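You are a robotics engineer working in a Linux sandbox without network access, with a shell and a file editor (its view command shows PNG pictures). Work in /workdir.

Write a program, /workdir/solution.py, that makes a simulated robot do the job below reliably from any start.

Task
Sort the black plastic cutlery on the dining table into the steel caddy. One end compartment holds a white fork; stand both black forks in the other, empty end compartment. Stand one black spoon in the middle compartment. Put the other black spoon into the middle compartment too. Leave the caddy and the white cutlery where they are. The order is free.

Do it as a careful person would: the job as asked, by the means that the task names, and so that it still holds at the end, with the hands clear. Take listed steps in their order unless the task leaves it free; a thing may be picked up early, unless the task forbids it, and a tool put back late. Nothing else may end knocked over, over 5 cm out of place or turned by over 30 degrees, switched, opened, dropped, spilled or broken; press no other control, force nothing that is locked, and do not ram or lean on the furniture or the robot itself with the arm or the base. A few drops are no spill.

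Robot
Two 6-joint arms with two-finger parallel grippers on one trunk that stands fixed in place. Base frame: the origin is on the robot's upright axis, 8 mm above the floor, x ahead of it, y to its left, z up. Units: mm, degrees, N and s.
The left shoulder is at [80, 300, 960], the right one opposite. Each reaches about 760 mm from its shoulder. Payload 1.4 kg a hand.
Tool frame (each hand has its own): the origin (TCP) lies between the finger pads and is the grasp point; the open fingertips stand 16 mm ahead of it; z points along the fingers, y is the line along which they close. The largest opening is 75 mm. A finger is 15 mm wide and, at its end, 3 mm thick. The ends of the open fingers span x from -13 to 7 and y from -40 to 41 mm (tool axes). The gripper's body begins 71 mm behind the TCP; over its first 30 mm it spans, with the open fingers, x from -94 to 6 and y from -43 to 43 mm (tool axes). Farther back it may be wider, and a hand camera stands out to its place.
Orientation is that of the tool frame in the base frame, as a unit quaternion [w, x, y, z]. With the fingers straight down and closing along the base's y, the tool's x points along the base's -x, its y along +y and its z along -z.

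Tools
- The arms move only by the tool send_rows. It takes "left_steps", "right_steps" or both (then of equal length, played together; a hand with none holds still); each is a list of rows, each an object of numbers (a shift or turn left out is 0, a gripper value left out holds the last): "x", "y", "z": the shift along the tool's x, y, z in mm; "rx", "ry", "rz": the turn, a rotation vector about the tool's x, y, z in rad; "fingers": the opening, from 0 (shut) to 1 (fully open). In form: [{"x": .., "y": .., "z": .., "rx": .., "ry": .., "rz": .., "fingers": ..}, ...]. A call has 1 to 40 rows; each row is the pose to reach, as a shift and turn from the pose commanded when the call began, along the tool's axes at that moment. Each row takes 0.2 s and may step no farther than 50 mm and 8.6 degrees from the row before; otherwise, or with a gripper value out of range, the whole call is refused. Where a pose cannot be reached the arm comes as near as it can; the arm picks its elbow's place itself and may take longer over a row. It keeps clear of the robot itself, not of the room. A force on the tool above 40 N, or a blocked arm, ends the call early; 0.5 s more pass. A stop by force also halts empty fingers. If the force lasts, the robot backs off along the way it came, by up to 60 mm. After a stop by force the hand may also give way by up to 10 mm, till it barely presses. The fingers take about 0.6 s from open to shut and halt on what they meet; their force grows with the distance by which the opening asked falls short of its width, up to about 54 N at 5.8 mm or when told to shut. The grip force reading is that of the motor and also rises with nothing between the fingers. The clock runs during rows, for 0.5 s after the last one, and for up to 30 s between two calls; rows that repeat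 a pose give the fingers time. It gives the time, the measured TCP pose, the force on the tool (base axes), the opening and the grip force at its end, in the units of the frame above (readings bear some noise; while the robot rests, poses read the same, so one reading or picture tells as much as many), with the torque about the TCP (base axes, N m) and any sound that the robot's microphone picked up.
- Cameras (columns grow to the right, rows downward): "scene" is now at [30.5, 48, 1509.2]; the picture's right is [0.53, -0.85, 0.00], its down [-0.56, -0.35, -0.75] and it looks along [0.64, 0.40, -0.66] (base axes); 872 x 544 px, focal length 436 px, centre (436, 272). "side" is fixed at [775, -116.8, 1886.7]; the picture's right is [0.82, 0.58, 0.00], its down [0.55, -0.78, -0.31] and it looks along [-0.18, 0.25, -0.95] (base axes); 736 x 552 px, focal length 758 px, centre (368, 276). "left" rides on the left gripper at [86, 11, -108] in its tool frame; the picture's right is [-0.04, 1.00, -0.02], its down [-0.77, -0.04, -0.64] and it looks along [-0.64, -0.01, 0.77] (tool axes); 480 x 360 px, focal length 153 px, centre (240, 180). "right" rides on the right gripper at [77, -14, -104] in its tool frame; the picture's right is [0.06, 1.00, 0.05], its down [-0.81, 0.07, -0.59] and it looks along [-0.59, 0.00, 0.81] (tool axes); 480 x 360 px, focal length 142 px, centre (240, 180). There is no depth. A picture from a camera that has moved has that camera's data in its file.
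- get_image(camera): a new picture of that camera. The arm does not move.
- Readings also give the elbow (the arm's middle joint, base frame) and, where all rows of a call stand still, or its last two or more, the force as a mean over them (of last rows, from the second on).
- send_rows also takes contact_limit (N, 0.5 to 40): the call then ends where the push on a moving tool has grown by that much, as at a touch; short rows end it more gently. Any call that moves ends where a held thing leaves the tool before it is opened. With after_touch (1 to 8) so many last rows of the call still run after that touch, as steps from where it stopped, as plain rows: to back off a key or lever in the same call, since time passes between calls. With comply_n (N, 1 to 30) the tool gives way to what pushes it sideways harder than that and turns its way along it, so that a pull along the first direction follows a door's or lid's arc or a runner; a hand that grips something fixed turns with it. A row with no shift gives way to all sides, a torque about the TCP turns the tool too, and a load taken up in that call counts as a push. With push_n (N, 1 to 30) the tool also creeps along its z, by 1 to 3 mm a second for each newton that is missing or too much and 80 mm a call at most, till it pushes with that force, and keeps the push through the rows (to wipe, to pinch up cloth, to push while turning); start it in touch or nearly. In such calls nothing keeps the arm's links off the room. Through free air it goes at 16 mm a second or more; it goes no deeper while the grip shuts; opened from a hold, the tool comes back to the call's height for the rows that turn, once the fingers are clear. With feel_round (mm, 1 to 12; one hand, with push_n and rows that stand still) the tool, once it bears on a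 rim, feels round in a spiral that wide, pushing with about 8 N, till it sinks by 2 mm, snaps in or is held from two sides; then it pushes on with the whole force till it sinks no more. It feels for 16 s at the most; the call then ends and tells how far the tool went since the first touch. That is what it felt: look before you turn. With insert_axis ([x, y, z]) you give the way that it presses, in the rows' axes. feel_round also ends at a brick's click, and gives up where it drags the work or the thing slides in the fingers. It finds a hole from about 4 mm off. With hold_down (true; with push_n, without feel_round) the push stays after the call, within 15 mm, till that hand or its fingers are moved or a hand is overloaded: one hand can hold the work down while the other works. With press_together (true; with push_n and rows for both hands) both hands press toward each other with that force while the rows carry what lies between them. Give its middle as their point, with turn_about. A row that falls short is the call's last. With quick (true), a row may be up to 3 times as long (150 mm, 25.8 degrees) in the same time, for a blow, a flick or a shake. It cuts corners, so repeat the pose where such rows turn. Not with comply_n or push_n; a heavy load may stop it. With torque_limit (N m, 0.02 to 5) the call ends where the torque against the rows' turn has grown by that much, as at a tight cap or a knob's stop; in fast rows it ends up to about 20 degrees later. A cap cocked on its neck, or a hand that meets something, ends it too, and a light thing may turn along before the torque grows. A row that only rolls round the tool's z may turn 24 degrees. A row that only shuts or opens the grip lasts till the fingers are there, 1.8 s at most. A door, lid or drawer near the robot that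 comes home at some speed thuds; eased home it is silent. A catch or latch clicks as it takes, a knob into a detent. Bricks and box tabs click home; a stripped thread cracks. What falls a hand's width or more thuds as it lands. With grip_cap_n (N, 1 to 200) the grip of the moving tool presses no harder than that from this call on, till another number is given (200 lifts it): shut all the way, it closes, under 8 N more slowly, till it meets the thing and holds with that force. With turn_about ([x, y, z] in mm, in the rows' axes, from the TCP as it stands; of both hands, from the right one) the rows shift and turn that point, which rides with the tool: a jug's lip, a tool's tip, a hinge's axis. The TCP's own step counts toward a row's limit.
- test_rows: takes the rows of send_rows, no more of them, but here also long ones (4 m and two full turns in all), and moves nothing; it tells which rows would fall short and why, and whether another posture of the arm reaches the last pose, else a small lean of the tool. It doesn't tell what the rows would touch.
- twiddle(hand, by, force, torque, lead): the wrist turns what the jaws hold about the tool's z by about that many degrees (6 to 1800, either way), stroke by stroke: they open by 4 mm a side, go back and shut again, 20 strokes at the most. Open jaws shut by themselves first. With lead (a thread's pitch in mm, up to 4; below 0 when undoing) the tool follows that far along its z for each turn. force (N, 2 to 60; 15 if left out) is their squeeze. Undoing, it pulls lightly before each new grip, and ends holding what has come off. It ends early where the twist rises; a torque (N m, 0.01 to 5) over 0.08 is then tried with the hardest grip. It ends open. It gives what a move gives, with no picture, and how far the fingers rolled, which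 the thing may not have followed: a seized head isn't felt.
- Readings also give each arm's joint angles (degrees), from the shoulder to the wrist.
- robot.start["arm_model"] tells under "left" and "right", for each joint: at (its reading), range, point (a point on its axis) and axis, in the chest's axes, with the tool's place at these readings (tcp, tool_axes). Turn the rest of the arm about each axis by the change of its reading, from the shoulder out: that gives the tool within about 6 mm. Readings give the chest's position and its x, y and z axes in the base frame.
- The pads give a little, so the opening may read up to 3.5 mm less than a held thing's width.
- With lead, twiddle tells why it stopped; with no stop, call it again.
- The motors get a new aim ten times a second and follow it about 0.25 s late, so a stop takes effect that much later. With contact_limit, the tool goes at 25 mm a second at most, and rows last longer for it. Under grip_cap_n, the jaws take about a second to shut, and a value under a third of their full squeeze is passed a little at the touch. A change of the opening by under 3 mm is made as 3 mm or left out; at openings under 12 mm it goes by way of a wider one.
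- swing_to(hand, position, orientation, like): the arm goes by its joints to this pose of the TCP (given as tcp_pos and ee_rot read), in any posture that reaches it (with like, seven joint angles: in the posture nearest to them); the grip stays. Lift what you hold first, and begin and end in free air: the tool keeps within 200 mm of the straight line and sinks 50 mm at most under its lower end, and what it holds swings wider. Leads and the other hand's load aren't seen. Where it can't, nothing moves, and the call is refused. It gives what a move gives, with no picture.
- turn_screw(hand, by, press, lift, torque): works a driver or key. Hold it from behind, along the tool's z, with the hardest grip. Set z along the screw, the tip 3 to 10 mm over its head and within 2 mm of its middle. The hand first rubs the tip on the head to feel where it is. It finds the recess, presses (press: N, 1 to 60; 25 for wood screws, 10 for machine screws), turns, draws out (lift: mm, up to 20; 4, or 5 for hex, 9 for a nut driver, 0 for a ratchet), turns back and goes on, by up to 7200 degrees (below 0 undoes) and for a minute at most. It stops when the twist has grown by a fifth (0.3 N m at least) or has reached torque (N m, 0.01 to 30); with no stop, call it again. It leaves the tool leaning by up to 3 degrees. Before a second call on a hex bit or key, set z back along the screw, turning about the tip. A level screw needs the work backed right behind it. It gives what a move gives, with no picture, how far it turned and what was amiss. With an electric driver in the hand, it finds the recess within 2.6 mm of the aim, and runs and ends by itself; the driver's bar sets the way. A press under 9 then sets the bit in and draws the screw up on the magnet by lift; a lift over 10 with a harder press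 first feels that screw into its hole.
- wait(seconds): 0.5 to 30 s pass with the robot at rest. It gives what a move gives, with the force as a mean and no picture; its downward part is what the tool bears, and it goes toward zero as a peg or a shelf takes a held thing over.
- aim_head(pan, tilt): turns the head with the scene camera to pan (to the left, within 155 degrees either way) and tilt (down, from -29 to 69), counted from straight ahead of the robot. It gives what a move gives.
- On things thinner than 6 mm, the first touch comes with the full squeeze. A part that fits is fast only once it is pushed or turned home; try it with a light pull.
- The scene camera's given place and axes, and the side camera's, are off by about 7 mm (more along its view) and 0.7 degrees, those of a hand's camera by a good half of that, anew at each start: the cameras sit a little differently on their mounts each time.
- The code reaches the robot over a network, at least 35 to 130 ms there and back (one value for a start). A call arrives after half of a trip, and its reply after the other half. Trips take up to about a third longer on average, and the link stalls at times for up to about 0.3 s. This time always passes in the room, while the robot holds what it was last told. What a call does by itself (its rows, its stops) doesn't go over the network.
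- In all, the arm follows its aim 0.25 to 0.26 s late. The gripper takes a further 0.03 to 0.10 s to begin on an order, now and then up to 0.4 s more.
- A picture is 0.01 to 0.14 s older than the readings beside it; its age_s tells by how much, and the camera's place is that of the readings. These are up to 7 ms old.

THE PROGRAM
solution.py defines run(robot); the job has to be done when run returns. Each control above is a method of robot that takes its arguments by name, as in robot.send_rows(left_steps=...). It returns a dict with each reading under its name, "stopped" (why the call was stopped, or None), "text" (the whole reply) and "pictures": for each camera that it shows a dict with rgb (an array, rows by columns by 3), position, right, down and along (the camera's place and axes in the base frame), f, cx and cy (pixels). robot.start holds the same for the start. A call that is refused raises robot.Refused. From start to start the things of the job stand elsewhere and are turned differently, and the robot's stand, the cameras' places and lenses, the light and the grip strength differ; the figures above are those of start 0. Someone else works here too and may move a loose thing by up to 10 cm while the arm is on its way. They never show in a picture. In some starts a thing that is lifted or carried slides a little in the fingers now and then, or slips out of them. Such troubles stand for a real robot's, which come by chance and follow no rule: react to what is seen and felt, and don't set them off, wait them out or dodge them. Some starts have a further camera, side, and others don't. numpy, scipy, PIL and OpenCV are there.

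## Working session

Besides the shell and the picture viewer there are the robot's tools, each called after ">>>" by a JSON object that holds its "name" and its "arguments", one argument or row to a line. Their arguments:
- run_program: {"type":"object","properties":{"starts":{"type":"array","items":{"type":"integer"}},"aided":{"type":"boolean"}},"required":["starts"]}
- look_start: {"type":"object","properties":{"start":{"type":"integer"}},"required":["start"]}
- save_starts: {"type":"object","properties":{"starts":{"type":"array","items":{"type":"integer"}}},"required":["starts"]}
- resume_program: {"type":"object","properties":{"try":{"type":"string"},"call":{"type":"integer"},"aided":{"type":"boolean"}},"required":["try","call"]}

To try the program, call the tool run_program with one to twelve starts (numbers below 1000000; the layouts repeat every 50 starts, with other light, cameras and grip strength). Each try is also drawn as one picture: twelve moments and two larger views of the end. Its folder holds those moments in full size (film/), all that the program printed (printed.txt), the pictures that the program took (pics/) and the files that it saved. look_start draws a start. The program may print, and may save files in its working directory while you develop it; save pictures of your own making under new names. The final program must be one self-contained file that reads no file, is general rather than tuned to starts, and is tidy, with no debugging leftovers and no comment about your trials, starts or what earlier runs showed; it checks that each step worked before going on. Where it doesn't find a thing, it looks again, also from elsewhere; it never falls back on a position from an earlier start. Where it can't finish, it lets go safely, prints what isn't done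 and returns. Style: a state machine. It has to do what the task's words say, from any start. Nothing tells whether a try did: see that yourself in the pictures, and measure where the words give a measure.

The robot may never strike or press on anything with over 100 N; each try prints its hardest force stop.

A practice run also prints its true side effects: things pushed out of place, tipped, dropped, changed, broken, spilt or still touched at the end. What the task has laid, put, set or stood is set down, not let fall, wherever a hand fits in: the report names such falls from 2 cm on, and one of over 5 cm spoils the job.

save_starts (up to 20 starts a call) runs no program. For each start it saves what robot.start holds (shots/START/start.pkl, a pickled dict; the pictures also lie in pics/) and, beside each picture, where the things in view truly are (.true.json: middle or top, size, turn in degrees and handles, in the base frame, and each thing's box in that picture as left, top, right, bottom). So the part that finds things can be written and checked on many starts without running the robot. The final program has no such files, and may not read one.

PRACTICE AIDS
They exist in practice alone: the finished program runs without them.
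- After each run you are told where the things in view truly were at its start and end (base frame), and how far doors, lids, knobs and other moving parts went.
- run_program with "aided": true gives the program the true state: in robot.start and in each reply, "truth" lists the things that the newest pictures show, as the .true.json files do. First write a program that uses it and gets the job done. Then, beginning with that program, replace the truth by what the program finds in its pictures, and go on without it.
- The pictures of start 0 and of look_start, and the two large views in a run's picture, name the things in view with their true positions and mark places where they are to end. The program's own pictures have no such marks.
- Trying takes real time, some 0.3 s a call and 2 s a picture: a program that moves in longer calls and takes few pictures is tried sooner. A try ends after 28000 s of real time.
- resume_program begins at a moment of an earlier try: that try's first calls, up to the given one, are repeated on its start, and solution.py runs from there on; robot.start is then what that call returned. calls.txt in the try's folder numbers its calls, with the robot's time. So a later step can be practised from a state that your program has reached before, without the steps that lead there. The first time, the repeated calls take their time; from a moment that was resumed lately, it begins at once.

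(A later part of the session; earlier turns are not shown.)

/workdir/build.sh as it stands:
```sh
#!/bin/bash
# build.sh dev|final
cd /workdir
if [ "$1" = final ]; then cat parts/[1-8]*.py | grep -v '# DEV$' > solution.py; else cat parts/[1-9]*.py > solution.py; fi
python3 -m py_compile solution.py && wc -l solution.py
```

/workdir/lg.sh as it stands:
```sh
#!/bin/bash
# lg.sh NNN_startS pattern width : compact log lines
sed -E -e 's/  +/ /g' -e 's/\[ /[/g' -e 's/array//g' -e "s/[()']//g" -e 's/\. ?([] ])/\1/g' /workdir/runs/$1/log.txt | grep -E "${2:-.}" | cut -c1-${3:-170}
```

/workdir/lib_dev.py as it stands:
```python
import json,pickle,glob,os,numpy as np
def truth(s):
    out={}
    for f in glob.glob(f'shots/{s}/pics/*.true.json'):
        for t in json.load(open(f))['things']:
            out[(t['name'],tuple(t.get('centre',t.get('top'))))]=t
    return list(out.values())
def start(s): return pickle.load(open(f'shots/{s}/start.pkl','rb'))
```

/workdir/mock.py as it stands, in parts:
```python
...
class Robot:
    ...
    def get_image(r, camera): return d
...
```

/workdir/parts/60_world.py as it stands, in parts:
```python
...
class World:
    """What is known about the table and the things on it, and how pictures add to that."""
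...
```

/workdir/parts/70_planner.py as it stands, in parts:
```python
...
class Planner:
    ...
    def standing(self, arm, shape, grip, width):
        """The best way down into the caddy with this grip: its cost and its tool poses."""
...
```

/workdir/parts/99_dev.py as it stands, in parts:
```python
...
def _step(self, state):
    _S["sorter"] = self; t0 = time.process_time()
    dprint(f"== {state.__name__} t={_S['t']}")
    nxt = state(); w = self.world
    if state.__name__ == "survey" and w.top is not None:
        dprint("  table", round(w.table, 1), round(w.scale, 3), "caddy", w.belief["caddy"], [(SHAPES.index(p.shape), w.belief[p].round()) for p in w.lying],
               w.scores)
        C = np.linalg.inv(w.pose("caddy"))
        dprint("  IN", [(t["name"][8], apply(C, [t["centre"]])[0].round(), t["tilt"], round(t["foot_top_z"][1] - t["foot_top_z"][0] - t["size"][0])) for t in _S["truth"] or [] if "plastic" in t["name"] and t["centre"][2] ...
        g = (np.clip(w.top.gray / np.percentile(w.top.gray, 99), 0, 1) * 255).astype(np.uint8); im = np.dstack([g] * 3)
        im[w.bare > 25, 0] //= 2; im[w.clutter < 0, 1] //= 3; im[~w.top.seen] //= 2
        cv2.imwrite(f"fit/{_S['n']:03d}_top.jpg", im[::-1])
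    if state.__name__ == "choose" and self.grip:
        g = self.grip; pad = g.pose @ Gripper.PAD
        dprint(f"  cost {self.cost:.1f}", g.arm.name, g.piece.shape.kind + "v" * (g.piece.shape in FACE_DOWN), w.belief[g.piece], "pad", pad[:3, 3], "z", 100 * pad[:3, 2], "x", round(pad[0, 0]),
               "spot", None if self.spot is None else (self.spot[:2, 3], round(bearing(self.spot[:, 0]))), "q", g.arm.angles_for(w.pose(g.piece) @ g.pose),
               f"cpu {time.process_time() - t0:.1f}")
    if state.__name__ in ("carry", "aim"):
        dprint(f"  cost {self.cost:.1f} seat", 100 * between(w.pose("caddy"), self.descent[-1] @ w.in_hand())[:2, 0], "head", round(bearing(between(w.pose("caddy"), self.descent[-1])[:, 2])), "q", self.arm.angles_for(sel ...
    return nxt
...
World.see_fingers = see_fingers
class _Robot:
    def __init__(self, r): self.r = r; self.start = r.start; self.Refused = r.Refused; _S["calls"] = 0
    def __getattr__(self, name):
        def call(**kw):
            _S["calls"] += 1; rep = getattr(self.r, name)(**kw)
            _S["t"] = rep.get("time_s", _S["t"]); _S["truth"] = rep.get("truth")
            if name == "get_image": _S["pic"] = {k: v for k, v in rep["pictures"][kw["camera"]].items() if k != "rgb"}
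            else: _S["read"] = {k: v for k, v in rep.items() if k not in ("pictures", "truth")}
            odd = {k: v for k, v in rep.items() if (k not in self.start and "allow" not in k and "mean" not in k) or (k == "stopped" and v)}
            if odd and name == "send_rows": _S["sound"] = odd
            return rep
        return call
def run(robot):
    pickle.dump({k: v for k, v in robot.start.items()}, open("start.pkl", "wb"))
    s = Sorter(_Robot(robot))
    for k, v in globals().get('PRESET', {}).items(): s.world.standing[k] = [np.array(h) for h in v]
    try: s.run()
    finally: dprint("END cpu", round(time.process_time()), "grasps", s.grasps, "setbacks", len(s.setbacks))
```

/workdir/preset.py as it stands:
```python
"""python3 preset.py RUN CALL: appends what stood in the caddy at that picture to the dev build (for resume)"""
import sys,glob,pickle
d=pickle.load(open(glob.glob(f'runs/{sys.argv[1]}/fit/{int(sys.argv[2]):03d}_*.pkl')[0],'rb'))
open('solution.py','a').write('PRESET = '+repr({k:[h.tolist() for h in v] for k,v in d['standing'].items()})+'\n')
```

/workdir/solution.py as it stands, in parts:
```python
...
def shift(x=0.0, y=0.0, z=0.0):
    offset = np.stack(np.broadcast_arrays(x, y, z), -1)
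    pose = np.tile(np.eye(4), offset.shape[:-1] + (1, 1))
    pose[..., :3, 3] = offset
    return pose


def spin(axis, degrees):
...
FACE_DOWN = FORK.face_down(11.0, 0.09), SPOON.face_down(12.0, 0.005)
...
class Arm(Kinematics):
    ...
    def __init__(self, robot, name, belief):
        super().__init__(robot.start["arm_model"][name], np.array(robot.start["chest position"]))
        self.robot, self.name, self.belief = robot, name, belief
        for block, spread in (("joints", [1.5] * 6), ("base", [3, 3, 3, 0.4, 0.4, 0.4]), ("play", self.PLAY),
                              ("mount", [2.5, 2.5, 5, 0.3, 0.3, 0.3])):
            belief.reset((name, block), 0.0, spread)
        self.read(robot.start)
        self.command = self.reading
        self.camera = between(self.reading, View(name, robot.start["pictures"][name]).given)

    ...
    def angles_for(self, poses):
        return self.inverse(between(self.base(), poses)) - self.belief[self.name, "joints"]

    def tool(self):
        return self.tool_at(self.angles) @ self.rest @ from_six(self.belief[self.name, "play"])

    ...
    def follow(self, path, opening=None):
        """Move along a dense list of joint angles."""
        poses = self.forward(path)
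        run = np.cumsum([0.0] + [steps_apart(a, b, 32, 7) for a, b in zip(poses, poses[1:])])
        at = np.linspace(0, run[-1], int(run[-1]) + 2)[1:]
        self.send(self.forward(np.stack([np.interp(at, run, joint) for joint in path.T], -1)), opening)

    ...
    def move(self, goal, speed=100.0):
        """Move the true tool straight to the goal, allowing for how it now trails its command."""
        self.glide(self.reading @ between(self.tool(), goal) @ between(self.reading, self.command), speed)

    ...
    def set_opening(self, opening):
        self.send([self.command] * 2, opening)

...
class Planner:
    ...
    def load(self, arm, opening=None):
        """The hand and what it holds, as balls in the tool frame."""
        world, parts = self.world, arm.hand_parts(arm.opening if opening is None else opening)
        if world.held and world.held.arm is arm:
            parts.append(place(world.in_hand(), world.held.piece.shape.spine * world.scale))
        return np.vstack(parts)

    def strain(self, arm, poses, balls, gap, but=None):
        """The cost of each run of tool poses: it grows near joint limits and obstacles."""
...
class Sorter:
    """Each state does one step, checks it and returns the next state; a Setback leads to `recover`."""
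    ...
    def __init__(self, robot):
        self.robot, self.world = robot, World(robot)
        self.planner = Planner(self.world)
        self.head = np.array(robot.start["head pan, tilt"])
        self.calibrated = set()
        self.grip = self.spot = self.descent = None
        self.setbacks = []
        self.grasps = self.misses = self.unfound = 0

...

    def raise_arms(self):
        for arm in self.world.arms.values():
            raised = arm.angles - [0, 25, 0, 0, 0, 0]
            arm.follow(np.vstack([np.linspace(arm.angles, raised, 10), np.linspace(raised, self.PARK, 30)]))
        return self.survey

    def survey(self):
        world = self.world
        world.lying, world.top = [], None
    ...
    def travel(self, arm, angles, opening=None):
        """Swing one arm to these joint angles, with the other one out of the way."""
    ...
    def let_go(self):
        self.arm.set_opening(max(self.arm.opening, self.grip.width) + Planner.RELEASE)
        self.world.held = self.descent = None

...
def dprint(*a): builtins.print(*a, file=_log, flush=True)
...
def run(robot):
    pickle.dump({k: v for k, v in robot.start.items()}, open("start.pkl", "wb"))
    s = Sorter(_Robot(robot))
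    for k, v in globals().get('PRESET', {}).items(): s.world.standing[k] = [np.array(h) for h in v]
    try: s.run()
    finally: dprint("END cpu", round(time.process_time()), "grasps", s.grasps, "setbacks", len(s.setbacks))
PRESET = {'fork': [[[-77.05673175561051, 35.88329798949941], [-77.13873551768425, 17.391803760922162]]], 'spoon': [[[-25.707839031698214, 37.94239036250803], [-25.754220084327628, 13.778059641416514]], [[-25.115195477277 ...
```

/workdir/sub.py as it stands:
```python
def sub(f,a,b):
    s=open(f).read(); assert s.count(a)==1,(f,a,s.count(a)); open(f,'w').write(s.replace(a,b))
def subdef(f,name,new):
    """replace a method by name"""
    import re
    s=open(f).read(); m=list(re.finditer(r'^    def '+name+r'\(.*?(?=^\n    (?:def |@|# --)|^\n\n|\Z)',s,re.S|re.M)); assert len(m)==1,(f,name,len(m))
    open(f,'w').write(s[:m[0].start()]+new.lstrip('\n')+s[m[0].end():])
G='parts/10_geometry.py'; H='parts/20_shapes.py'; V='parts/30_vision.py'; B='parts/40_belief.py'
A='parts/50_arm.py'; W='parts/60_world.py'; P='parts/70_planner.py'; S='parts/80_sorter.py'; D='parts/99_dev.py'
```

```bash
cd /workdir && python3 - <<'E'
from sub import *
sub(D,'''    pickle.dump({k: v for k, v in robot.start.items()}, open("start.pkl", "wb"))
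''','''    for h in ("left", "right"):
        if h not in robot.start["pictures"]: robot.start["pictures"][h] = robot.get_image(camera=h)["pictures"][h]
    for k, v in globals().get("EXTRA", {}).items(): robot.start.setdefault(k, v)
    pickle.dump({k: v for k, v in robot.start.items()}, open("start.pkl", "wb"))
''')
E
cat >> preset.py <<'E'
import os
f=f'runs/{sys.argv[1]}/start.pkl'; st=pickle.load(open(f if os.path.exists(f) else f"shots/{sys.argv[1].split('start')[1]}/start.pkl",'rb'))
open('solution.py','a').write('EXTRA = '+repr({k:st[k] for k in ('arm_model','head pan, tilt','chest position')})+'\n')
E
bash build.sh dev; python3 preset.py 021_start20 218; bash lg.sh 021_start20 . 200 | awk '/approach t=283/{p=1} /survey t=324/{p=0} p' | grep -v fingers | cut -c1-140
```

```text
1559 solution.py
== approach t=283.7
 195 l n25 tool [651 31.3 137.7] lag [0 4.1 9.1] 0.8 w 39.6 
 196 left fork0: ok n72 0.86 sur 2 [664.1 25.6 -173.8] z 804.5 s 1.076 ERR [0.1 -1.4 -0] -0.8 0.0
 197 l n8 tool [643.3 31.7 74.1] lag [1.5 -0.3 10.8] 1.1 w 26.6 
 198 left fork0: ok n74 0.84 sur 0 [664.6 25.3 -173.6] z 804.3 s 1.076 ERR [0.6 -1.7 -0.2] -0.6 0.0
 199 l n2 tool [650.1 28.7 28.9] lag [-1.1 1.8 3] 0.2 w 26.6 
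 200 l n1 tool [655.5 26.4 32.4] lag [1.6 1.8 5.7] 0.2 w 26.6 
 201 left fork0: ok n52 0.90 sur 0 [664.6 25.2 -173.7] z 804.2 s 1.076 ERR [0.6 -1.8 -0.4] -0.7 0.0
== grasp t=299.8
 202 l n1 tool [652.9 25.4 24.4] lag [1.7 1 1.8] 0.2 w 26.6 
 203 l n1 tool [652.9 25.7 23.7] lag [1.8 0.4 4.6] 0.5 w 26.6 
 204 l n1 tool [653 25.7 23.7] lag [2 -0.1 8] 0.7 w 26.6 
 205 l n1 tool [653.1 26 23.9] lag [2.4 -0.4 11.8] 1.1 w 26.6 
 206 l n2 tool [656 25.2 19.3] lag [5.2 -1.3 7.7] 1.7 w 8.2 
 207 l n2 tool [655.8 25 19.3] lag [5 -1.5 7.7] 1.7 w 8.1 
== lift t=307.2
 208 l n1 tool [654.9 24.7 20.2] lag [-0.9 -0.3 -5.1] 0.4 w 8.1 tip [-28.6 -105.2 3.8] 
 209 l n3 tool [651.8 26.7 31.9] lag [-3.9 2.1 -18.4] 1.5 w 7.9 tip [-32.5 -103.8 13.8] 
 210 l n3 tool [653.5 25.3 86] lag [-0.8 0.9 -9.9] 0.9 w 7.9 tip [-29.3 -104.8 75.7] 
== lay_down t=310.4
 212 l n17 tool [568.8 187.3 98.1] lag [0 0 0] 0.0 w 0.0 tip [-212.6 92.1 81.9] {stopped: stopped in row 17 left hand: the held thing left t
!! lay_down: stopped in row 17 left hand: the held thing left the tool; the commanded pose is now the measured one
== recover t=315.1
 213 l n2 tool [568.8 187.4 98.1] lag [0 0.1 0] 0.0 w 19.1 tip [-212.7 92.2 81.9] 
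== retire t=316.4
 214 l n1 tool [566.3 188.4 96.4] lag [-2.5 1 -7.6] 0.7 w 19.1 
 215 l n3 tool [568.1 187.9 118.1] lag [-1 0.9 -11] 0.9 w 19.1 
 216 l n3 tool [570.9 187.3 162.8] lag [1.3 1.1 -11.3] 0.9 w 19.1 
 217 l n21 tool [345.8 301.5 722] lag [6.4 2.4 -5.3] 1.2 w 19.1 
```

>>> {"name": "resume_program", "arguments": {
  "try": "021_start20",
  "call": 217,
  "aided": true
}}

```text
start 20: the program crashed; ended at 333 s after 5 calls; force stops 0; side effects: black fork was dropped, not set down; picture: runs/023_start20/film.png
truly, at the start (base frame, mm): plastic fork middle [664.0, 27.0, 811.0], turned -173.0 degrees; left caddy compartment top [744.0, 145.0, 815.0], turned -14.0 degrees; plastic fork middle [530.0, 109.0, 811.0], turned -178.0 degrees; plastic spoon middle [732.0, 320.0, 811.0], turned 168.0 degrees; middle caddy compartment top [805.0, 130.0, 815.0], turned -14.0 degrees; plastic spoon middle [483.0, 275.0, 811.0], turned -83.0 degrees; plastic fork middle [794.0, -183.0, 811.0], turned 94.0 degrees; cutlery caddy middle [805.0, 130.0, 871.0], turned -14.0 degrees; plastic fork middle [811.0, -156.0, 809.0], turned 97.0 degrees
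truly, at the end (base frame, mm): plastic fork middle [572.0, 183.0, 809.0], turned -82.0 degrees; left caddy compartment top [743.0, 145.0, 815.0], turned -14.0 degrees; plastic fork middle [725.0, 174.0, 901.0], turned 140.0 degrees; plastic spoon middle [776.0, 111.0, 898.0], turned -176.0 degrees; middle caddy compartment top [804.0, 130.0, 815.0], turned -14.0 degrees; plastic spoon middle [787.0, 159.0, 898.0], turned 108.0 degrees
Traceback (most recent call last):
  File "solution.py", line 1558, in run
    try: s.run()
         ~~~~~^^
  File "solution.py", line 1190, in run
    state = self.step(state)  # DEV
  File "solution.py", line 1477, in _step
    nxt = state(); w = self.world
  File "solution.py", line 1208, in survey
    if world.top is None and not world.locate_caddy(view):
                                 ~~~~~~~~~~~~~~~~~~^^^^^^
  File "solution.py", line 880, in locate_caddy
    found = find_caddy(view, self.table, self.hidden(view, but="caddy"))
                                         ~~~~~~~~~~~^^^^^^^^^^^^^^^^^^^
  File "solution.py", line 826, in hidden
    parts.append(place(self.frame("caddy"), np.array([(*side, z, 5) for side in head for z in (128, 160)])))
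                       ~~~~~~~~~~^^^^^^^^^
  File "solution.py", line 760, in frame
    return self.pose(thing) @ enlarge(self.scale)
           ~~~~~~~~~^^^^^^^
  File "solution.py", line 756, in pose
    x, y, yaw = self.belief[thing]
                ~~~~~~~~~~~^^^^^^^
  File "solution.py", line 507, in __getitem__
    return self.mean[self.blocks[name]]
                     ~~~~~~~~~~~^^^^^^
KeyError: 'caddy'
```

```bash
cd /workdir && python3 - <<'E'
from sub import *
sub(D,"    for k, v in globals().get('PRESET', {}).items(): s.world.standing[k] = [np.array(h) for h in v]\n","")
sub(D,"class _Robot:","""_lpieces = World.locate_pieces
def locate_pieces(self, view):
    for k, v in globals().pop('PRESET', {}).items(): self.standing[k] = [np.array(h) for h in v]
    return _lpieces(self, view)
World.locate_pieces = locate_pieces
class _Robot:""")
E
bash build.sh dev; python3 preset.py 021_start20 218
```

```text
1563 solution.py
```

>>> {"name": "resume_program", "arguments": {
  "try": "021_start20",
  "call": 217,
  "aided": true
}}

```text
start 20: the program ran to its end; ended at 458 s after 87 calls; force stops 0; side effects: none; picture: runs/024_start20/film.png
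truly, at the start (base frame, mm): plastic fork middle [664.0, 27.0, 811.0], turned -173.0 degrees; left caddy compartment top [744.0, 145.0, 815.0], turned -14.0 degrees; plastic fork middle [530.0, 109.0, 811.0], turned -178.0 degrees; plastic spoon middle [732.0, 320.0, 811.0], turned 168.0 degrees; middle caddy compartment top [805.0, 130.0, 815.0], turned -14.0 degrees; plastic spoon middle [483.0, 275.0, 811.0], turned -83.0 degrees; plastic fork middle [794.0, -183.0, 811.0], turned 94.0 degrees; cutlery caddy middle [805.0, 130.0, 871.0], turned -14.0 degrees; plastic fork middle [811.0, -156.0, 809.0], turned 97.0 degrees
truly, at the end (base frame, mm): plastic fork middle [720.0, 130.0, 902.0], turned 174.0 degrees; left caddy compartment top [743.0, 145.0, 815.0], turned -14.0 degrees; plastic fork middle [725.0, 174.0, 901.0], turned 140.0 degrees; plastic spoon middle [776.0, 111.0, 898.0], turned -176.0 degrees; middle caddy compartment top [804.0, 130.0, 815.0], turned -14.0 degrees; plastic spoon middle [787.0, 159.0, 898.0], turned 108.0 degrees
```

```bash
cd /workdir && bash lg.sh 024_start20 '==|!!|cost|IN \[|table|held' 200 | head -50; bash build.sh dev; python3 preset.py 021_start20 281
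```

```text
== raise_arms t=0
== survey t=332.8
 table 816.4 1.069 caddy [793.2 126.5 346] [2, [562., 178., -82]] [2, 1.17, 0.94, 2, 1.0, 0.56, 2, 0.83, 0.51, 0, 0.82, 0.0]
 IN [f, [-78., 30., 85], 98, 1, s, [-13., -19., 82], 95, 1, s, [-14., 30., 82], 93, 3]
== choose t=332.8
 cost 14.4 left forkv [562.3 178 -81.6] pad [5.3 0 8] z [-0 0 -100] x 1 spot [531.5, 175.9], 90 q [-9.8 61.7 44.8 73.5 -0 -108.2] cpu 1.3
== calibrate t=332.8
== choose t=349.5
 cost 15.3 left forkv [572.3 180.3 -81.6] pad [5.4 0 8] z [-0 0 -100] x 1 spot [531.5, 175.9], 90 q [-9.4 67 38.4 75.5 0.1 -106.1] cpu 1.2
== approach t=349.5
== grasp t=358.7
== lift t=367.1
== lay_down t=370.7
== retire t=387.1
== survey t=396.2
 table 810.0 1.073 caddy [803.5 126.5 345.9] [2, [530., 173., 90]] [2, 1.09, 0.92, 2, 1.0, 0.56, 2, 0.83, 0.52, 0, 0.81, 0.0]
 IN [f, [-88., 27., 91], 98, 1, s, [-23., -22., 88], 95, 1, s, [-24., 28., 88], 93, 3]
== choose t=396.2
 cost 1.6 left forkv [529.7 173.5 89.8] pad [52.1 0 8.5] z [-34.2 0 -94] x -1 spot None q [3.1 54.4 67.5 60.1 20.2 -85] cpu 0.8
== approach t=396.2
== grasp t=413.5
== lift t=423.6
 64 left held: ok n59 0.85 sur 1 [-1.7 0 -0.1 2 -0.1 -1.3] ERR [0.5 -2.5 9.1] -0.7 -174.2
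== carry t=427.0
 66 left held: ok n59 0.94 sur 0 [-2.2 0.2 0.1 2.3 0.3 -1.3] ERR [-2.7 -1.3 7] -1.9 -36.0
 cost 4.0 seat [-4.4 -5.2] head 3 q [-16.5 36.5 63.5 -1.8 -5 5.6] [-16.6 47.6 73.3 -12.8 -5.4 5.1]
== aim t=435.1
 69 left held: ok n58 0.90 sur 0 [-2.6 0.2 0.3 2.2 1.4 -1.3] ERR [-3.6 -3.5 5.1] 5.4 32.8
 68 scene held: out of sight
 cost 4.2 seat [-4.4 -5.2] head 3 q [-16.4 35.9 65.7 -4.5 -4.7 5.7] [-16.5 47.3 74.9 -15.4 -5.2 5.1]
== lower t=437.7
== release t=444.6
== retire t=449.7
== survey t=457.8
 table 810.1 1.073 caddy [803.8 125.6 345.8] [] [2, 0.99, 0.54, 1, 0.83, 0.44, 0, 0.82, 0.0]
 IN [f, [-82., -16., 92], 79, -1, f, [-88., 28., 91], 98, 1, s, [-23., -21., 88], 95, 1, s, [-24., 28., 88], 93, 3]
== report t=457.8
1563 solution.py
```

>>> {"name": "resume_program", "arguments": {
  "try": "021_start20",
  "call": 280,
  "aided": true
}}

```text
start 20: the program ran to its end; ended at 668 s after 118 calls; force stops 0; side effects: none; picture: runs/025_start20/film.png
truly, at the start (base frame, mm): plastic fork middle [664.0, 27.0, 811.0], turned -173.0 degrees; left caddy compartment top [744.0, 145.0, 815.0], turned -14.0 degrees; plastic fork middle [530.0, 109.0, 811.0], turned -178.0 degrees; plastic spoon middle [732.0, 320.0, 811.0], turned 168.0 degrees; middle caddy compartment top [805.0, 130.0, 815.0], turned -14.0 degrees; plastic spoon middle [483.0, 275.0, 811.0], turned -83.0 degrees; plastic fork middle [794.0, -183.0, 811.0], turned 94.0 degrees; cutlery caddy middle [805.0, 130.0, 871.0], turned -14.0 degrees; plastic fork middle [811.0, -156.0, 809.0], turned 97.0 degrees
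truly, at the end (base frame, mm): plastic fork middle [715.0, 130.0, 902.0], turned 173.0 degrees; left caddy compartment top [738.0, 144.0, 815.0], turned -14.0 degrees; plastic fork middle [720.0, 173.0, 901.0], turned 139.0 degrees; plastic spoon middle [773.0, 111.0, 896.0], turned -171.0 degrees; plastic spoon middle [782.0, 159.0, 898.0], turned 108.0 degrees
```

```bash
cd /workdir && bash lg.sh 025_start20 '==|!!|cost|IN \[|table|held|w [0-9.]+ tip' 170 | head -90
```

```text
== raise_arms t=0
!! raise_arms: the left arm did not arrive
== recover t=451.7
== raise_arms t=451.7
!! raise_arms: the left arm did not arrive
== recover t=456.6
== raise_arms t=456.6
!! raise_arms: the right arm did not arrive
== recover t=464.4
== raise_arms t=464.4
!! raise_arms: the left arm did not arrive
== recover t=468.6
== raise_arms t=468.6
!! raise_arms: the right arm did not arrive
== recover t=478.2
== raise_arms t=478.2
!! raise_arms: the left arm did not arrive
== recover t=481.4
== raise_arms t=481.4
!! raise_arms: the right arm did not arrive
== recover t=490.9
== raise_arms t=490.9
!! raise_arms: the right arm did not arrive
== recover t=499.6
== raise_arms t=499.6
== survey t=509.1
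 table 814.4 1.071 caddy [791.7 125.2 345.6] [0, [607., 139., 47]] [0, 1.06, 0.87, 2, 1.0, 0.56, 1, 0.82, 0.44, 0, 0.82, 0.0]
 IN [f, [-81., 28., 87], 98, 1, s, [-15., -18., 82], 100, 3, s, [-18., 30., 84], 93, 3]
== choose t=509.1
 cost 19.5 left fork [606.8 139.3 46.8] pad [5.4 0 10.4] z [0 -42.3 -90.6] x -1 spot [529.4, 149.5], 90 q [-8.2 62.5 48 48.5 14 -57.6] cpu 1.3
== calibrate t=509.1
== choose t=526.0
 cost 19.9 left fork [615.5 140.9 46.8] pad [5.4 0 10.4] z [0 -42.3 -90.6] x -1 spot [529.4, 149.5], 90 q [-7.9 67.1 42.5 50.5 14.4 -55.6] cpu 1.1
== approach t=526.0
== grasp t=533.7
== lift t=541.8
!! lift: the fingers have no hold of the fork
== recover t=541.8
 33 l n2 tool [624.7 144.7 21.6] lag [9.7 -2.5 14.7] 2.2 w 18.9 tip [-214.6 -105.6 6] 
== retire t=543.0
== survey t=551.9
 table 809.3 1.071 caddy [799.6 126.8 345.5] [2, [624., 133., 43]] [2, 1.03, 0.93, 2, 1.0, 0.54, 1, 0.82, 0.45, 0, 0.82, 0.0]
 IN [f, [-89., 25., 92], 98, 1, s, [-22., -22., 87], 100, 3, s, [-25., 27., 89], 93, 3]
== choose t=551.9
 cost 24.5 left forkv [624.4 132.8 43.3] pad [-32.1 0 8.5] z [46.9 -0 -88.3] x 1 spot [511.6, 280.2], 90 q [-30.8 70.7 39.1 62.6 -26.7 109.8] cpu 1.1
== approach t=551.9
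== grasp t=571.8
== lift t=580.2
 53 l n1 tool [609.9 110.5 27.3] lag [3.1 -2.6 4.3] 0.5 w 9.8 tip [-210.2 -109.6 14.3] 
 54 l n3 tool [603.6 114.6 39.2] lag [2.2 -0.3 -9] 0.6 w 9.8 tip [-217.5 -107.2 26.5] 
 55 l n3 tool [594.7 118.6 82] lag [2.9 0.6 -11.5] 1.2 w 9.8 tip [-227.4 -105.5 69.5] 
== lay_down t=583.4
 57 l n7 tool [515.9 243.9 61.6] lag [4.1 -2 -4.7] 0.8 w 9.8 tip [-293.6 -10.4 49.9] 
 58 l n2 tool [511.1 245.5 43.1] lag [3.9 -2.9 3.6] 0.9 w 9.8 tip [-298.7 -9.9 31] 
 59 l n1 tool [511 247.1 40.6] lag [3.5 -2 4.5] 0.7 w 9.8 tip [-299 -8.4 28.5] 
 60 l n1 tool [512.5 246.6 37.3] lag [4.5 -1.6 4.8] 0.9 w 9.8 tip [-297.8 -8.7 25.3] 
 61 l n1 tool [512 247.1 34.2] lag [5 -0.8 5.1] 1.0 w 9.8 tip [-298.5 -8.3 22.2] 
 62 l n1 tool [512.2 246.2 33] lag [5.7 -0.8 7.4] 1.1 w 9.8 tip [-298.1 -9.1 21] 
 63 l n1 tool [511.6 246.1 30] lag [5.8 -0.8 7.9] 1.1 w 9.8 tip [-298.7 -9.3 17.9] 
 64 l n1 tool [511.3 245.7 27.7] lag [5.6 -1.2 9.1] 1.0 w 9.8 tip [-298.8 -9.7 15.6] 
 65 l n1 tool [511.4 246.7 23.2] lag [5.4 -0.7 8.1] 0.9 w 9.8 tip [-299 -8.9 11.1] 
 66 l n1 tool [511.4 245.8 17.5] lag [5.3 -1.1 5.9] 0.9 w 9.8 tip [-298.9 -9.7 5.4] 
 67 l n1 tool [511.5 246.6 17] lag [5.3 -0.7 8.9] 1.2 w 9.8 tip [-298.8 -8.9 4.8] 
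 68 l n1 tool [511.5 247 16.7] lag [5.4 0.1 12.1] 1.3 w 9.8 tip [-299.2 -8.5 4.5] 
 69 l n1 tool [511.4 246.5 16.4] lag [5.4 0.5 15.4] 1.4 w 9.8 tip [-299 -9 4.2] 
 70 l n2 tool [515.4 246.6 16.9] lag [9.4 0.6 15.8] 2.4 w 21.8 tip [-295.1 -7.8 4.5] 
== retire t=596.6
== survey t=606.3
 table 807.1 1.074 caddy [802.7 127.2 345.4] [2, [513., 277., 91]] [2, 1.1, 0.92, 2, 1.0, 0.54, 1, 0.81, 0.44, 0, 0.82, 0.0]
 IN [f, [-92., 24., 94], 98, 1, s, [-25., -23., 89], 100, 3, s, [-28., 26., 91], 93, 3]
== choose t=606.3
 cost 1.3 left forkv [513.3 277 91.2] pad [52.1 0 8.5] z [-25.9 0 -96.6] x -1 spot None q [14.1 52.9 68.5 63.2 14.6 -74.7] cpu 0.8
== approach t=606.3
== grasp t=623.7
== lift t=634.4
 92 l n2 tool [508.6 325.8 21.9] lag [-0.1 -0.6 -0.9] 0.4 w 25.6 tip [-295.8 -13.2 11.6] 
 93 l n3 tool [508.3 326.4 37.9] lag [-0.4 -0.1 -9.9] 1.3 w 25.6 tip [-296.1 -12.7 28] 
 94 l n3 tool [510.6 325.7 84.2] lag [1.9 -0.9 -8.7] 1.2 w 25.6 tip [-293.9 -12.9 74.4] 
 95 left held: ok n54 0.86 sur 0 [-0.1 -0.2 0.2 2 -0.9 -0.6] ERR [1.9 -3.6 6.9] -0.4 -174.5
== carry t=637.8
 96 l n21 tool [625.2 93.3 186.4] lag [2.8 1.7 -13.5] 2.0 w 25.6 tip [-208.6 -57.9 56.3] 
 97 left held: ok n55 0.88 sur 3 [0.9 -0 0.8 1.9 -2.5 0.6] ERR [-2.5 2.4 5.6] -1.6 -40.4
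 98 l n9 tool [691.7 129.9 326.1] lag [2 1.3 13.4] 1.1 w 25.6 tip [-62.4 -15.6 193] 
 cost 1.0 seat [-4.4 -5.2] head 3 q [-16.3 34.1 68.7 -6.8 -3.8 3.9] [-16.4 45.9 77.4 -17.6 -4.4 3.5]
== aim t=646.1
 100 left held: ok n56 0.94 sur 0 [0.7 0 1.1 1.6 -3.5 0.5] ERR [-1.5 -1.2 1.6] 4.1 36.2
 99 scene held: out of sight
 101 l n1 tool [690 128.2 312.2] lag [2.7 0.8 12.6] 1.2 w 25.6 tip [-65.2 -18.6 178.4] 
 102 l n2 tool [693.8 126.6 274.3] lag [2.5 -0.7 8] 0.5 w 25.6 tip [-67.9 -18.6 138.6] 
 cost 1.0 seat [-4.4 -5.2] head 3 q [-16.2 34.4 67.4 -4.7 -3.5 4] [-16.3 46 76.4 -15.6 -4.1 3.6]
```

View /workdir/runs/025_start20/film.png

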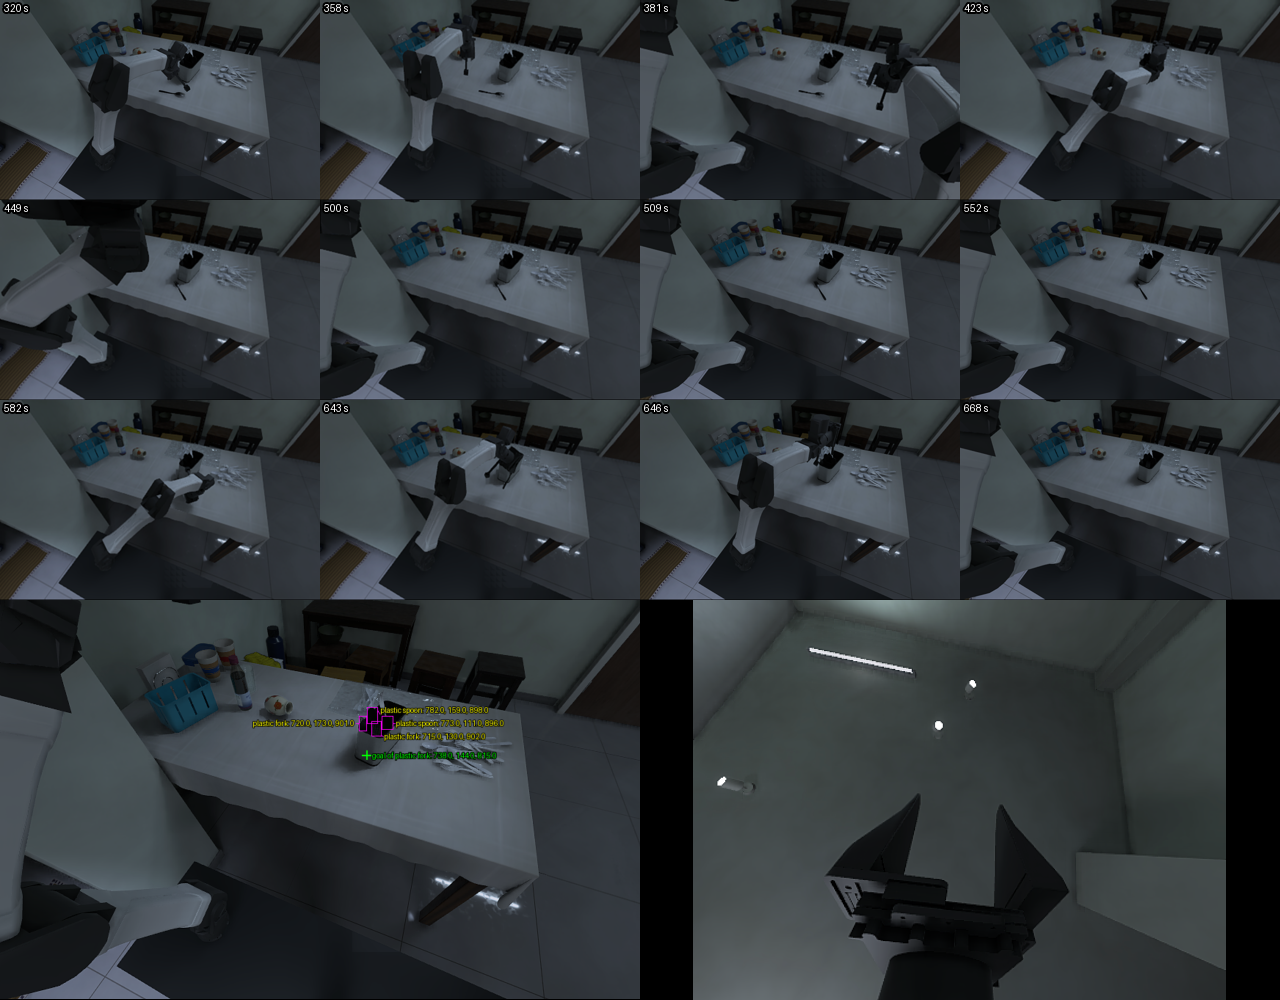

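```bash
cd /workdir && python3 - <<'E'
from sub import *
subdef(S,'raise_arms','''
    def raise_arms(self):
        for arm in self.world.arms.values():
            raised = arm.angles.copy()
            raised[1] = max(raised[1] - 25, self.PARK[1])
            arm.follow(np.vstack([np.linspace(arm.angles, raised, 10), np.linspace(raised, self.PARK, 30)]))
        return self.survey
''')
E
cat > tmp/flip_exp.py <<'E'
# practice experiment: tip face-up pieces over on the bare table instead of into the caddy
_carry = Sorter.carry; _flips = {"spoon": 4, "fork": 1}
def carry(self):
    w, arm, shape = self.world, self.arm, self.grip.piece.shape
    if shape in FACE_DOWN or not _flips[shape.kind]: return _carry(self)
    _flips[shape.kind] -= 1
    spots, cost = self.planner.spots(self.grip.piece)
    up = spots @ shift(-shape.end, 0, 2) @ spin("z", 180) @ spin("y", -100) @ shift(*-shape.tip * w.scale) @ self.grip.pose
    cost = 3 * cost + self.planner.strain(arm, np.stack([up, shift(z=70) @ up, up @ shift(z=-70)], 1), self.planner.load(arm), 30.0)
    goal = up[np.argmin(cost)]; dprint("  FLIP cost", cost.min())
    self.travel(arm, arm.angles_for(shift(z=60) @ goal)); arm.move(goal, 40.0); self.let_go(); arm.set_opening(70)
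    arm.move(shift(z=50) @ arm.tool() @ shift(z=-50))
    return self.retire
Sorter.carry = carry
E
bash build.sh dev; cat tmp/flip_exp.py >> solution.py; python3 mock.py 4 0 | tail -3; grep FLIP /tmp/mock4/log.txt
```

```text
1564 solution.py
  FLIP cost 0.2604356819302553Traceback (most recent call last):
  File "/workdir/mock.py", line 61, in <module>
    run(Robot())
    ~~~^^^^^^^^^
  File "/workdir/solution.py", line 1563, in run
    try: s.run()
         ~~~~~^^
  File "/workdir/solution.py", line 1190, in run
    state = self.step(state)  # DEV
  File "/workdir/solution.py", line 1493, in _step
    dprint(f"  cost {self.cost:.1f} seat", 100 * between(w.pose("caddy"), self.descent[-1] @ w.in_hand())[:2, 0], "head", round(bearing(between(w.pose("caddy"), self.descent[-1])[:, 2])), "q", self.arm.angles_for(self.descent[0]), self.arm.angles_for(self.descent[-1]))
                                                                          ~~~~~~~~~~~~^^^^
TypeError: 'NoneType' object is not subscriptable
```

>>> {"name": "run_program", "arguments": {
  "starts": [10,17,19,22],
  "aided": true
}}

```text
start 10: the program crashed; ended at 116 s after 45 calls; force stops 0; side effects: none; picture: runs/026_start10/film.png
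truly, at the start (base frame, mm): plastic fork middle [347.0, -67.0, 729.0], turned -135.0 degrees; left caddy compartment top [525.0, 91.0, 733.0], turned 6.0 degrees; plastic fork middle [381.0, 41.0, 729.0], turned -12.0 degrees; plastic spoon middle [412.0, 161.0, 729.0], turned -98.0 degrees; middle caddy compartment top [585.0, 98.0, 733.0], turned 6.0 degrees; plastic spoon middle [288.0, 219.0, 729.0], turned 68.0 degrees; plastic fork middle [577.0, -178.0, 729.0], turned 99.0 degrees; plastic fork middle [592.0, -152.0, 727.0], turned 101.0 degrees; cutlery caddy middle [585.0, 98.0, 787.0], turned 6.0 degrees; plastic fork middle [605.0, -146.0, 735.0], turned 73.0 degrees; plastic spoon middle [617.0, -178.0, 735.0], turned 74.0 degrees; plastic fork middle [638.0, 125.0, 813.0], turned 97.0 degrees; small flowered vase middle [573.0, 504.0, 756.0], turned -4.0 degrees; plastic fork middle [617.0, -141.0, 729.0], turned 95.0 degrees; plastic fork middle [655.0, -197.0, 729.0], turned 106.0 degrees; plastic spoon middle [648.0, -141.0, 734.0], turned 120.0 degrees
truly, at the end (base frame, mm): plastic fork middle [347.0, -67.0, 729.0], turned -135.0 degrees; left caddy compartment top [525.0, 91.0, 733.0], turned 6.0 degrees; plastic fork middle [381.0, 41.0, 729.0], turned -12.0 degrees; plastic spoon middle [412.0, 161.0, 729.0], turned -98.0 degrees; middle caddy compartment top [585.0, 98.0, 733.0], turned 6.0 degrees; plastic spoon middle [496.0, -236.0, 728.0], turned 114.0 degrees; plastic fork middle [577.0, -178.0, 729.0], turned 99.0 degrees; plastic fork middle [592.0, -152.0, 727.0], turned 101.0 degrees; plastic fork middle [605.0, -146.0, 735.0], turned 73.0 degrees; plastic spoon middle [617.0, -178.0, 735.0], turned 74.0 degrees; plastic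 fork middle [617.0, -141.0, 729.0], turned 95.0 degrees; plastic spoon middle [648.0, -141.0, 734.0], turned 120.0 degrees; plastic fork middle [679.0, -198.0, 733.0], turned 86.0 degrees; plastic fork middle [691.0, -181.0, 736.0], turned 57.0 degrees; plastic spoon middle [655.0, -97.0, 729.0], turned 109.0 degrees; plastic fork middle [702.0, -200.0, 731.0], turned 108.0 degrees
Traceback (most recent call last):
  File "solution.py", line 1563, in run
    try: s.run()
         ~~~~~^^
  File "solution.py", line 1190, in run
    state = self.step(state)  # DEV
  File "solution.py", line 1493, in _step
    dprint(f"  cost {self.cost:.1f} seat", 100 * between(w.pose("caddy"), self.descent[-1] @ w.in_hand())[:2, 0], "head", round(bearing(between(w.pose("caddy"), self.descent[-1])[:, 2])), "q", self.arm.angles_for(self.descent[0]), self.arm.angles_for(self.descent[-1]))
                                                                          ~~~~~~~~~~~~^^^^
TypeError: 'NoneType' object is not subscriptable

start 17: the program crashed; ended at 65 s after 30 calls; force stops 0; side effects: none; picture: runs/026_start17/film.png
truly, at the start (base frame, mm): plastic fork middle [356.0, -293.0, 712.0], turned -97.0 degrees; left caddy compartment top [484.0, -82.0, 715.0], turned 10.0 degrees; plastic fork middle [360.0, -118.0, 712.0], turned 147.0 degrees; plastic spoon middle [520.0, 35.0, 712.0], turned -5.0 degrees; middle caddy compartment top [538.0, -73.0, 715.0], turned 10.0 degrees; plastic spoon middle [356.0, 70.0, 712.0], turned -104.0 degrees; cutlery caddy middle [538.0, -73.0, 765.0], turned 10.0 degrees; plastic fork middle [588.0, -44.0, 789.0], turned 101.0 degrees; plastic fork middle [502.0, -352.0, 712.0], turned 87.0 degrees; plastic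 fork middle [519.0, -330.0, 710.0], turned 90.0 degrees; plastic fork middle [534.0, -326.0, 717.0], turned 62.0 degrees; plastic fork middle [547.0, -325.0, 712.0], turned 84.0 degrees; plastic spoon middle [539.0, -359.0, 717.0], turned 63.0 degrees; plastic spoon middle [575.0, -330.0, 716.0], turned 108.0 degrees; plastic spoon middle [590.0, -290.0, 712.0], turned 98.0 degrees
truly, at the end (base frame, mm): plastic fork middle [356.0, -293.0, 712.0], turned -97.0 degrees; left caddy compartment top [484.0, -82.0, 715.0], turned 10.0 degrees; plastic fork middle [360.0, -118.0, 712.0], turned 147.0 degrees; plastic spoon middle [520.0, 35.0, 712.0], turned -5.0 degrees; middle caddy compartment top [538.0, -73.0, 715.0], turned 10.0 degrees; plastic spoon middle [427.0, 111.0, 711.0], turned -165.0 degrees; plastic fork middle [588.0, -44.0, 789.0], turned 101.0 degrees; cutlery caddy middle [538.0, -73.0, 765.0], turned 10.0 degrees; small flowered vase middle [628.0, 297.0, 739.0], turned -15.0 degrees; plastic spoon middle [777.0, -10.0, 719.0], turned 161.0 degrees; plastic spoon middle [781.0, -9.0, 723.0], turned -171.0 degrees; plastic fork middle [783.0, 19.0, 712.0], turned 173.0 degrees; plastic fork middle [796.0, 11.0, 721.0], turned 8.0 degrees; plastic fork middle [781.0, -27.0, 716.0], turned 178.0 degrees; lid middle [717.0, 418.0, 886.0], turned -38.0 degrees
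Traceback (most recent call last):
  File "solution.py", line 1563, in run
    try: s.run()
         ~~~~~^^
  File "solution.py", line 1190, in run
    state = self.step(state)  # DEV
  File "solution.py", line 1493, in _step
    dprint(f"  cost {self.cost:.1f} seat", 100 * between(w.pose("caddy"), self.descent[-1] @ w.in_hand())[:2, 0], "head", round(bearing(between(w.pose("caddy"), self.descent[-1])[:, 2])), "q", self.arm.angles_for(self.descent[0]), self.arm.angles_for(self.descent[-1]))
                                                                          ~~~~~~~~~~~~^^^^
TypeError: 'NoneType' object is not subscriptable

start 19: the program crashed; ended at 63 s after 30 calls; force stops 0; side effects: none; picture: runs/026_start19/film.png
truly, at the start (base frame, mm): plastic fork middle [391.0, -223.0, 711.0], turned 50.0 degrees; left caddy compartment top [541.0, -7.0, 715.0], turned 12.0 degrees; plastic fork middle [389.0, -72.0, 711.0], turned 180.0 degrees; plastic spoon middle [543.0, 126.0, 711.0], turned 68.0 degrees; middle caddy compartment top [593.0, 4.0, 715.0], turned 12.0 degrees; plastic spoon middle [352.0, 201.0, 711.0], turned -92.0 degrees; plastic fork middle [531.0, -282.0, 711.0], turned 87.0 degrees; plastic fork middle [549.0, -260.0, 709.0], turned 90.0 degrees; plastic fork middle [564.0, -257.0, 716.0], turned 62.0 degrees; cutlery caddy middle [593.0, 4.0, 763.0], turned 12.0 degrees; plastic spoon middle [569.0, -289.0, 716.0], turned 63.0 degrees; plastic fork middle [576.0, -255.0, 711.0], turned 84.0 degrees; plastic spoon middle [605.0, -260.0, 715.0], turned 108.0 degrees; plastic fork middle [640.0, 34.0, 787.0], turned 108.0 degrees; plastic spoon middle [620.0, -220.0, 711.0], turned 97.0 degrees
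truly, at the end (base frame, mm): plastic fork middle [391.0, -223.0, 711.0], turned 50.0 degrees; left caddy compartment top [541.0, -7.0, 715.0], turned 12.0 degrees; plastic fork middle [389.0, -72.0, 711.0], turned 180.0 degrees; plastic spoon middle [543.0, 126.0, 711.0], turned 68.0 degrees; middle caddy compartment top [593.0, 4.0, 715.0], turned 12.0 degrees; plastic spoon middle [368.0, 242.0, 711.0], turned -126.0 degrees; cutlery caddy middle [593.0, 4.0, 763.0], turned 12.0 degrees; plastic fork middle [640.0, 34.0, 787.0], turned 108.0 degrees; small flowered vase middle [659.0, 371.0, 738.0], turned -15.0 degrees; lid middle [709.0, 468.0, 886.0], turned 15.0 degrees; soy sauce bottle middle [709.0, 468.0, 798.0], turned 15.0 degrees; plastic spoon middle [808.0, 62.0, 718.0], turned 161.0 degrees; plastic spoon middle [813.0, 62.0, 722.0], turned -173.0 degrees
Traceback (most recent call last):
  File "solution.py", line 1563, in run
    try: s.run()
         ~~~~~^^
  File "solution.py", line 1190, in run
    state = self.step(state)  # DEV
  File "solution.py", line 1493, in _step
    dprint(f"  cost {self.cost:.1f} seat", 100 * between(w.pose("caddy"), self.descent[-1] @ w.in_hand())[:2, 0], "head", round(bearing(between(w.pose("caddy"), self.descent[-1])[:, 2])), "q", self.arm.angles_for(self.descent[0]), self.arm.angles_for(self.descent[-1]))
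                                                                          ~~~~~~~~~~~~^^^^
TypeError: 'NoneType' object is not subscriptable

start 22: the program crashed; ended at 64 s after 29 calls; force stops 0; side effects: none; picture: runs/026_start22/film.png
truly, at the start (base frame, mm): plastic fork middle [269.0, -168.0, 698.0], turned -110.0 degrees; left caddy compartment top [484.0, -5.0, 701.0], turned 0.0 degrees; plastic fork middle [354.0, -30.0, 698.0], turned 144.0 degrees; plastic spoon middle [426.0, 240.0, 698.0], turned 76.0 degrees; middle caddy compartment top [536.0, -5.0, 701.0], turned 0.0 degrees; plastic spoon middle [302.0, 114.0, 698.0], turned -62.0 degrees; cutlery caddy middle [536.0, -5.0, 748.0], turned 0.0 degrees; plastic fork middle [589.0, 14.0, 771.0], turned 93.0 degrees; plastic fork middle [505.0, -256.0, 698.0], turned 88.0 degrees; plastic fork middle [522.0, -234.0, 696.0], turned 91.0 degrees; plastic fork middle [537.0, -230.0, 702.0], turned 62.0 degrees; plastic spoon middle [542.0, -263.0, 702.0], turned 63.0 degrees; plastic fork middle [549.0, -229.0, 698.0], turned 84.0 degrees; plastic spoon middle [578.0, -234.0, 702.0], turned 109.0 degrees; plastic spoon middle [592.0, -193.0, 698.0], turned 98.0 degrees; plastic fork middle [575.0, -288.0, 698.0], turned 95.0 degrees
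truly, at the end (base frame, mm): plastic fork middle [269.0, -168.0, 698.0], turned -110.0 degrees; left caddy compartment top [484.0, -5.0, 701.0], turned 0.0 degrees; plastic fork middle [354.0, -30.0, 698.0], turned 144.0 degrees; plastic spoon middle [311.0, -284.0, 697.0], turned 60.0 degrees; middle caddy compartment top [536.0, -5.0, 701.0], turned 0.0 degrees; plastic spoon middle [302.0, 114.0, 698.0], turned -62.0 degrees; plastic fork middle [522.0, -234.0, 696.0], turned 91.0 degrees; plastic spoon middle [542.0, -263.0, 702.0], turned 63.0 degrees; plastic fork middle [549.0, -229.0, 698.0], turned 84.0 degrees; plastic spoon middle [578.0, -234.0, 702.0], turned 109.0 degrees; plastic fork middle [575.0, -288.0, 698.0], turned 95.0 degrees; plastic fork middle [598.0, -293.0, 700.0], turned 73.0 degrees; plastic spoon middle [592.0, -193.0, 698.0], turned 98.0 degrees; plastic fork middle [613.0, -280.0, 704.0], turned 46.0 degrees; plastic fork middle [618.0, -300.0, 699.0], turned 97.0 degrees; cutlery caddy middle [536.0, -5.0, 748.0], turned 0.0 degrees
Traceback (most recent call last):
  File "solution.py", line 1563, in run
    try: s.run()
         ~~~~~^^
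  File "solution.py", line 1190, in run
    state = self.step(state)  # DEV
  File "solution.py", line 1493, in _step
    dprint(f"  cost {self.cost:.1f} seat", 100 * between(w.pose("caddy"), self.descent[-1] @ w.in_hand())[:2, 0], "head", round(bearing(between(w.pose("caddy"), self.descent[-1])[:, 2])), "q", self.arm.angles_for(self.descent[0]), self.arm.angles_for(self.descent[-1]))
                                                                          ~~~~~~~~~~~~^^^^
TypeError: 'NoneType' object is not subscriptable
```

```bash
cd /workdir && sed -i 's/if state.__name__ in ("carry", "aim"):/if state.__name__ in ("carry", "aim") and self.descent is not None:/' parts/99_dev.py && bash lg.sh 026_start10 '==|!!|cost|table|caddy:' 170 | head -30; cat > preset.py <<'E'
"""python3 preset.py RUN [CALL]: appends the start's model, and what stood in the caddy at that picture, to the dev build (for resume)"""
import sys,glob,pickle,os
if len(sys.argv)>2:
    d=pickle.load(open(glob.glob(f'runs/{sys.argv[1]}/fit/{int(sys.argv[2]):03d}_*.pkl')[0],'rb'))
    open('solution.py','a').write('PRESET = '+repr({k:[h.tolist() for h in v] for k,v in d['standing'].items()})+'\n')
f=f'runs/{sys.argv[1]}/start.pkl'; st=pickle.load(open(f if os.path.exists(f) else f"shots/{sys.argv[1].split('start')[1]}/start.pkl",'rb'))
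open('solution.py','a').write('EXTRA = '+repr({k:st[k] for k in ('arm_model','head pan, tilt','chest position')})+'\n')
E
bash build.sh dev; python3 preset.py 026_start22
```

```text
== raise_arms t=0
== survey t=10.8
 3 scene caddy: ok n75 0.93 sur 0 [565.3 84.1 6.2] z 756.1 s 0.982
 table 756.2 0.984 caddy [564.2 84.6 6.2] [0, [373., 32., -13], 1, [402., 144., -99], 1, [285., 201., 67], 0, [339., -70., -136]] [0, 1.17, 0.96, 1, 1.12, 0.95, 1, 1.1, 0
== choose t=10.8
 cost 3.4 left spoon [285.2 200.7 67.5] pad [50.2 0 8.5] z [-34.2 0 -94] x -1 spot None q [7.7 29.3 128.2 32.9 17.2 -58.2] cpu 1.9
== calibrate t=10.8
 5 left caddy: ok n73 0.90 sur 3 [577.7 90.3 6.3] z 732.0 s 1.013 ERR [-7.3 -7.7 6.8] 0.3 0.0
 7 left caddy: FAIL n91 0.41 sur 10 [578.2 88.8 6.1] z 731.6 s 1.013 ERR [-6.8 -9.2 6.4] 0.1 0.0
 9 left caddy: ok n74 0.85 sur 2 [580 88.7 6.1] z 730.7 s 1.017 ERR [-5 -9.3 5.7] 0.1 0.0
== choose t=32.7
 cost 3.0 left spoon [291.4 208.1 67.6] pad [51.9 0 8.5] z [-34.2 0 -94] x -1 spot None q [10.1 34.5 126.4 27.6 18 -57.3] cpu 1.8
== approach t=32.7
!! approach: the piece is not where it was
== recover t=39.5
== retire t=39.5
== survey t=49.7
 16 scene caddy: ok n75 0.91 sur 0 [580.4 88.2 6.2] z 730.3 s 1.016
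 table 730.2 1.017 caddy [580.4 88.3 6.2] [0, [382., 34., -13], 1, [412., 150., -99], 1, [292., 208., 68], 0, [347., -72., -136]] [0, 1.17, 0.96, 1, 1.13, 0.95, 1, 1.1, 0
== choose t=49.7
 cost 7.0 left spoon [291.7 208.3 67.6] pad [51.9 0 8.5] z [-34.2 0 -94] x -1 spot None q [10.1 34.4 126.3 27.7 18 -57.3] cpu 1.8
== approach t=49.7
!! approach: the piece is not where it was
== recover t=64.1
== retire t=64.1
== survey t=73.9
 23 scene caddy: ok n75 0.91 sur 0 [580.4 88.3 6.2] z 730.5 s 1.016
 table 730.4 1.017 caddy [580.4 88.5 6.2] [0, [383., 34., -13], 1, [412., 150., -99], 1, [292., 208., 68], 0, [347., -71., -136]] [0, 1.17, 0.96, 1, 1.14, 0.95, 1, 1.11, 
== choose t=73.9
 cost 10.8 left spoon [291.8 208.4 67.6] pad [51.8 0 12.8] z [-7 -24.1 -96.8] x -1 spot None q [6.1 18.8 147.7 0.5 11.2 -63.3] cpu 1.6
1564 solution.py
```

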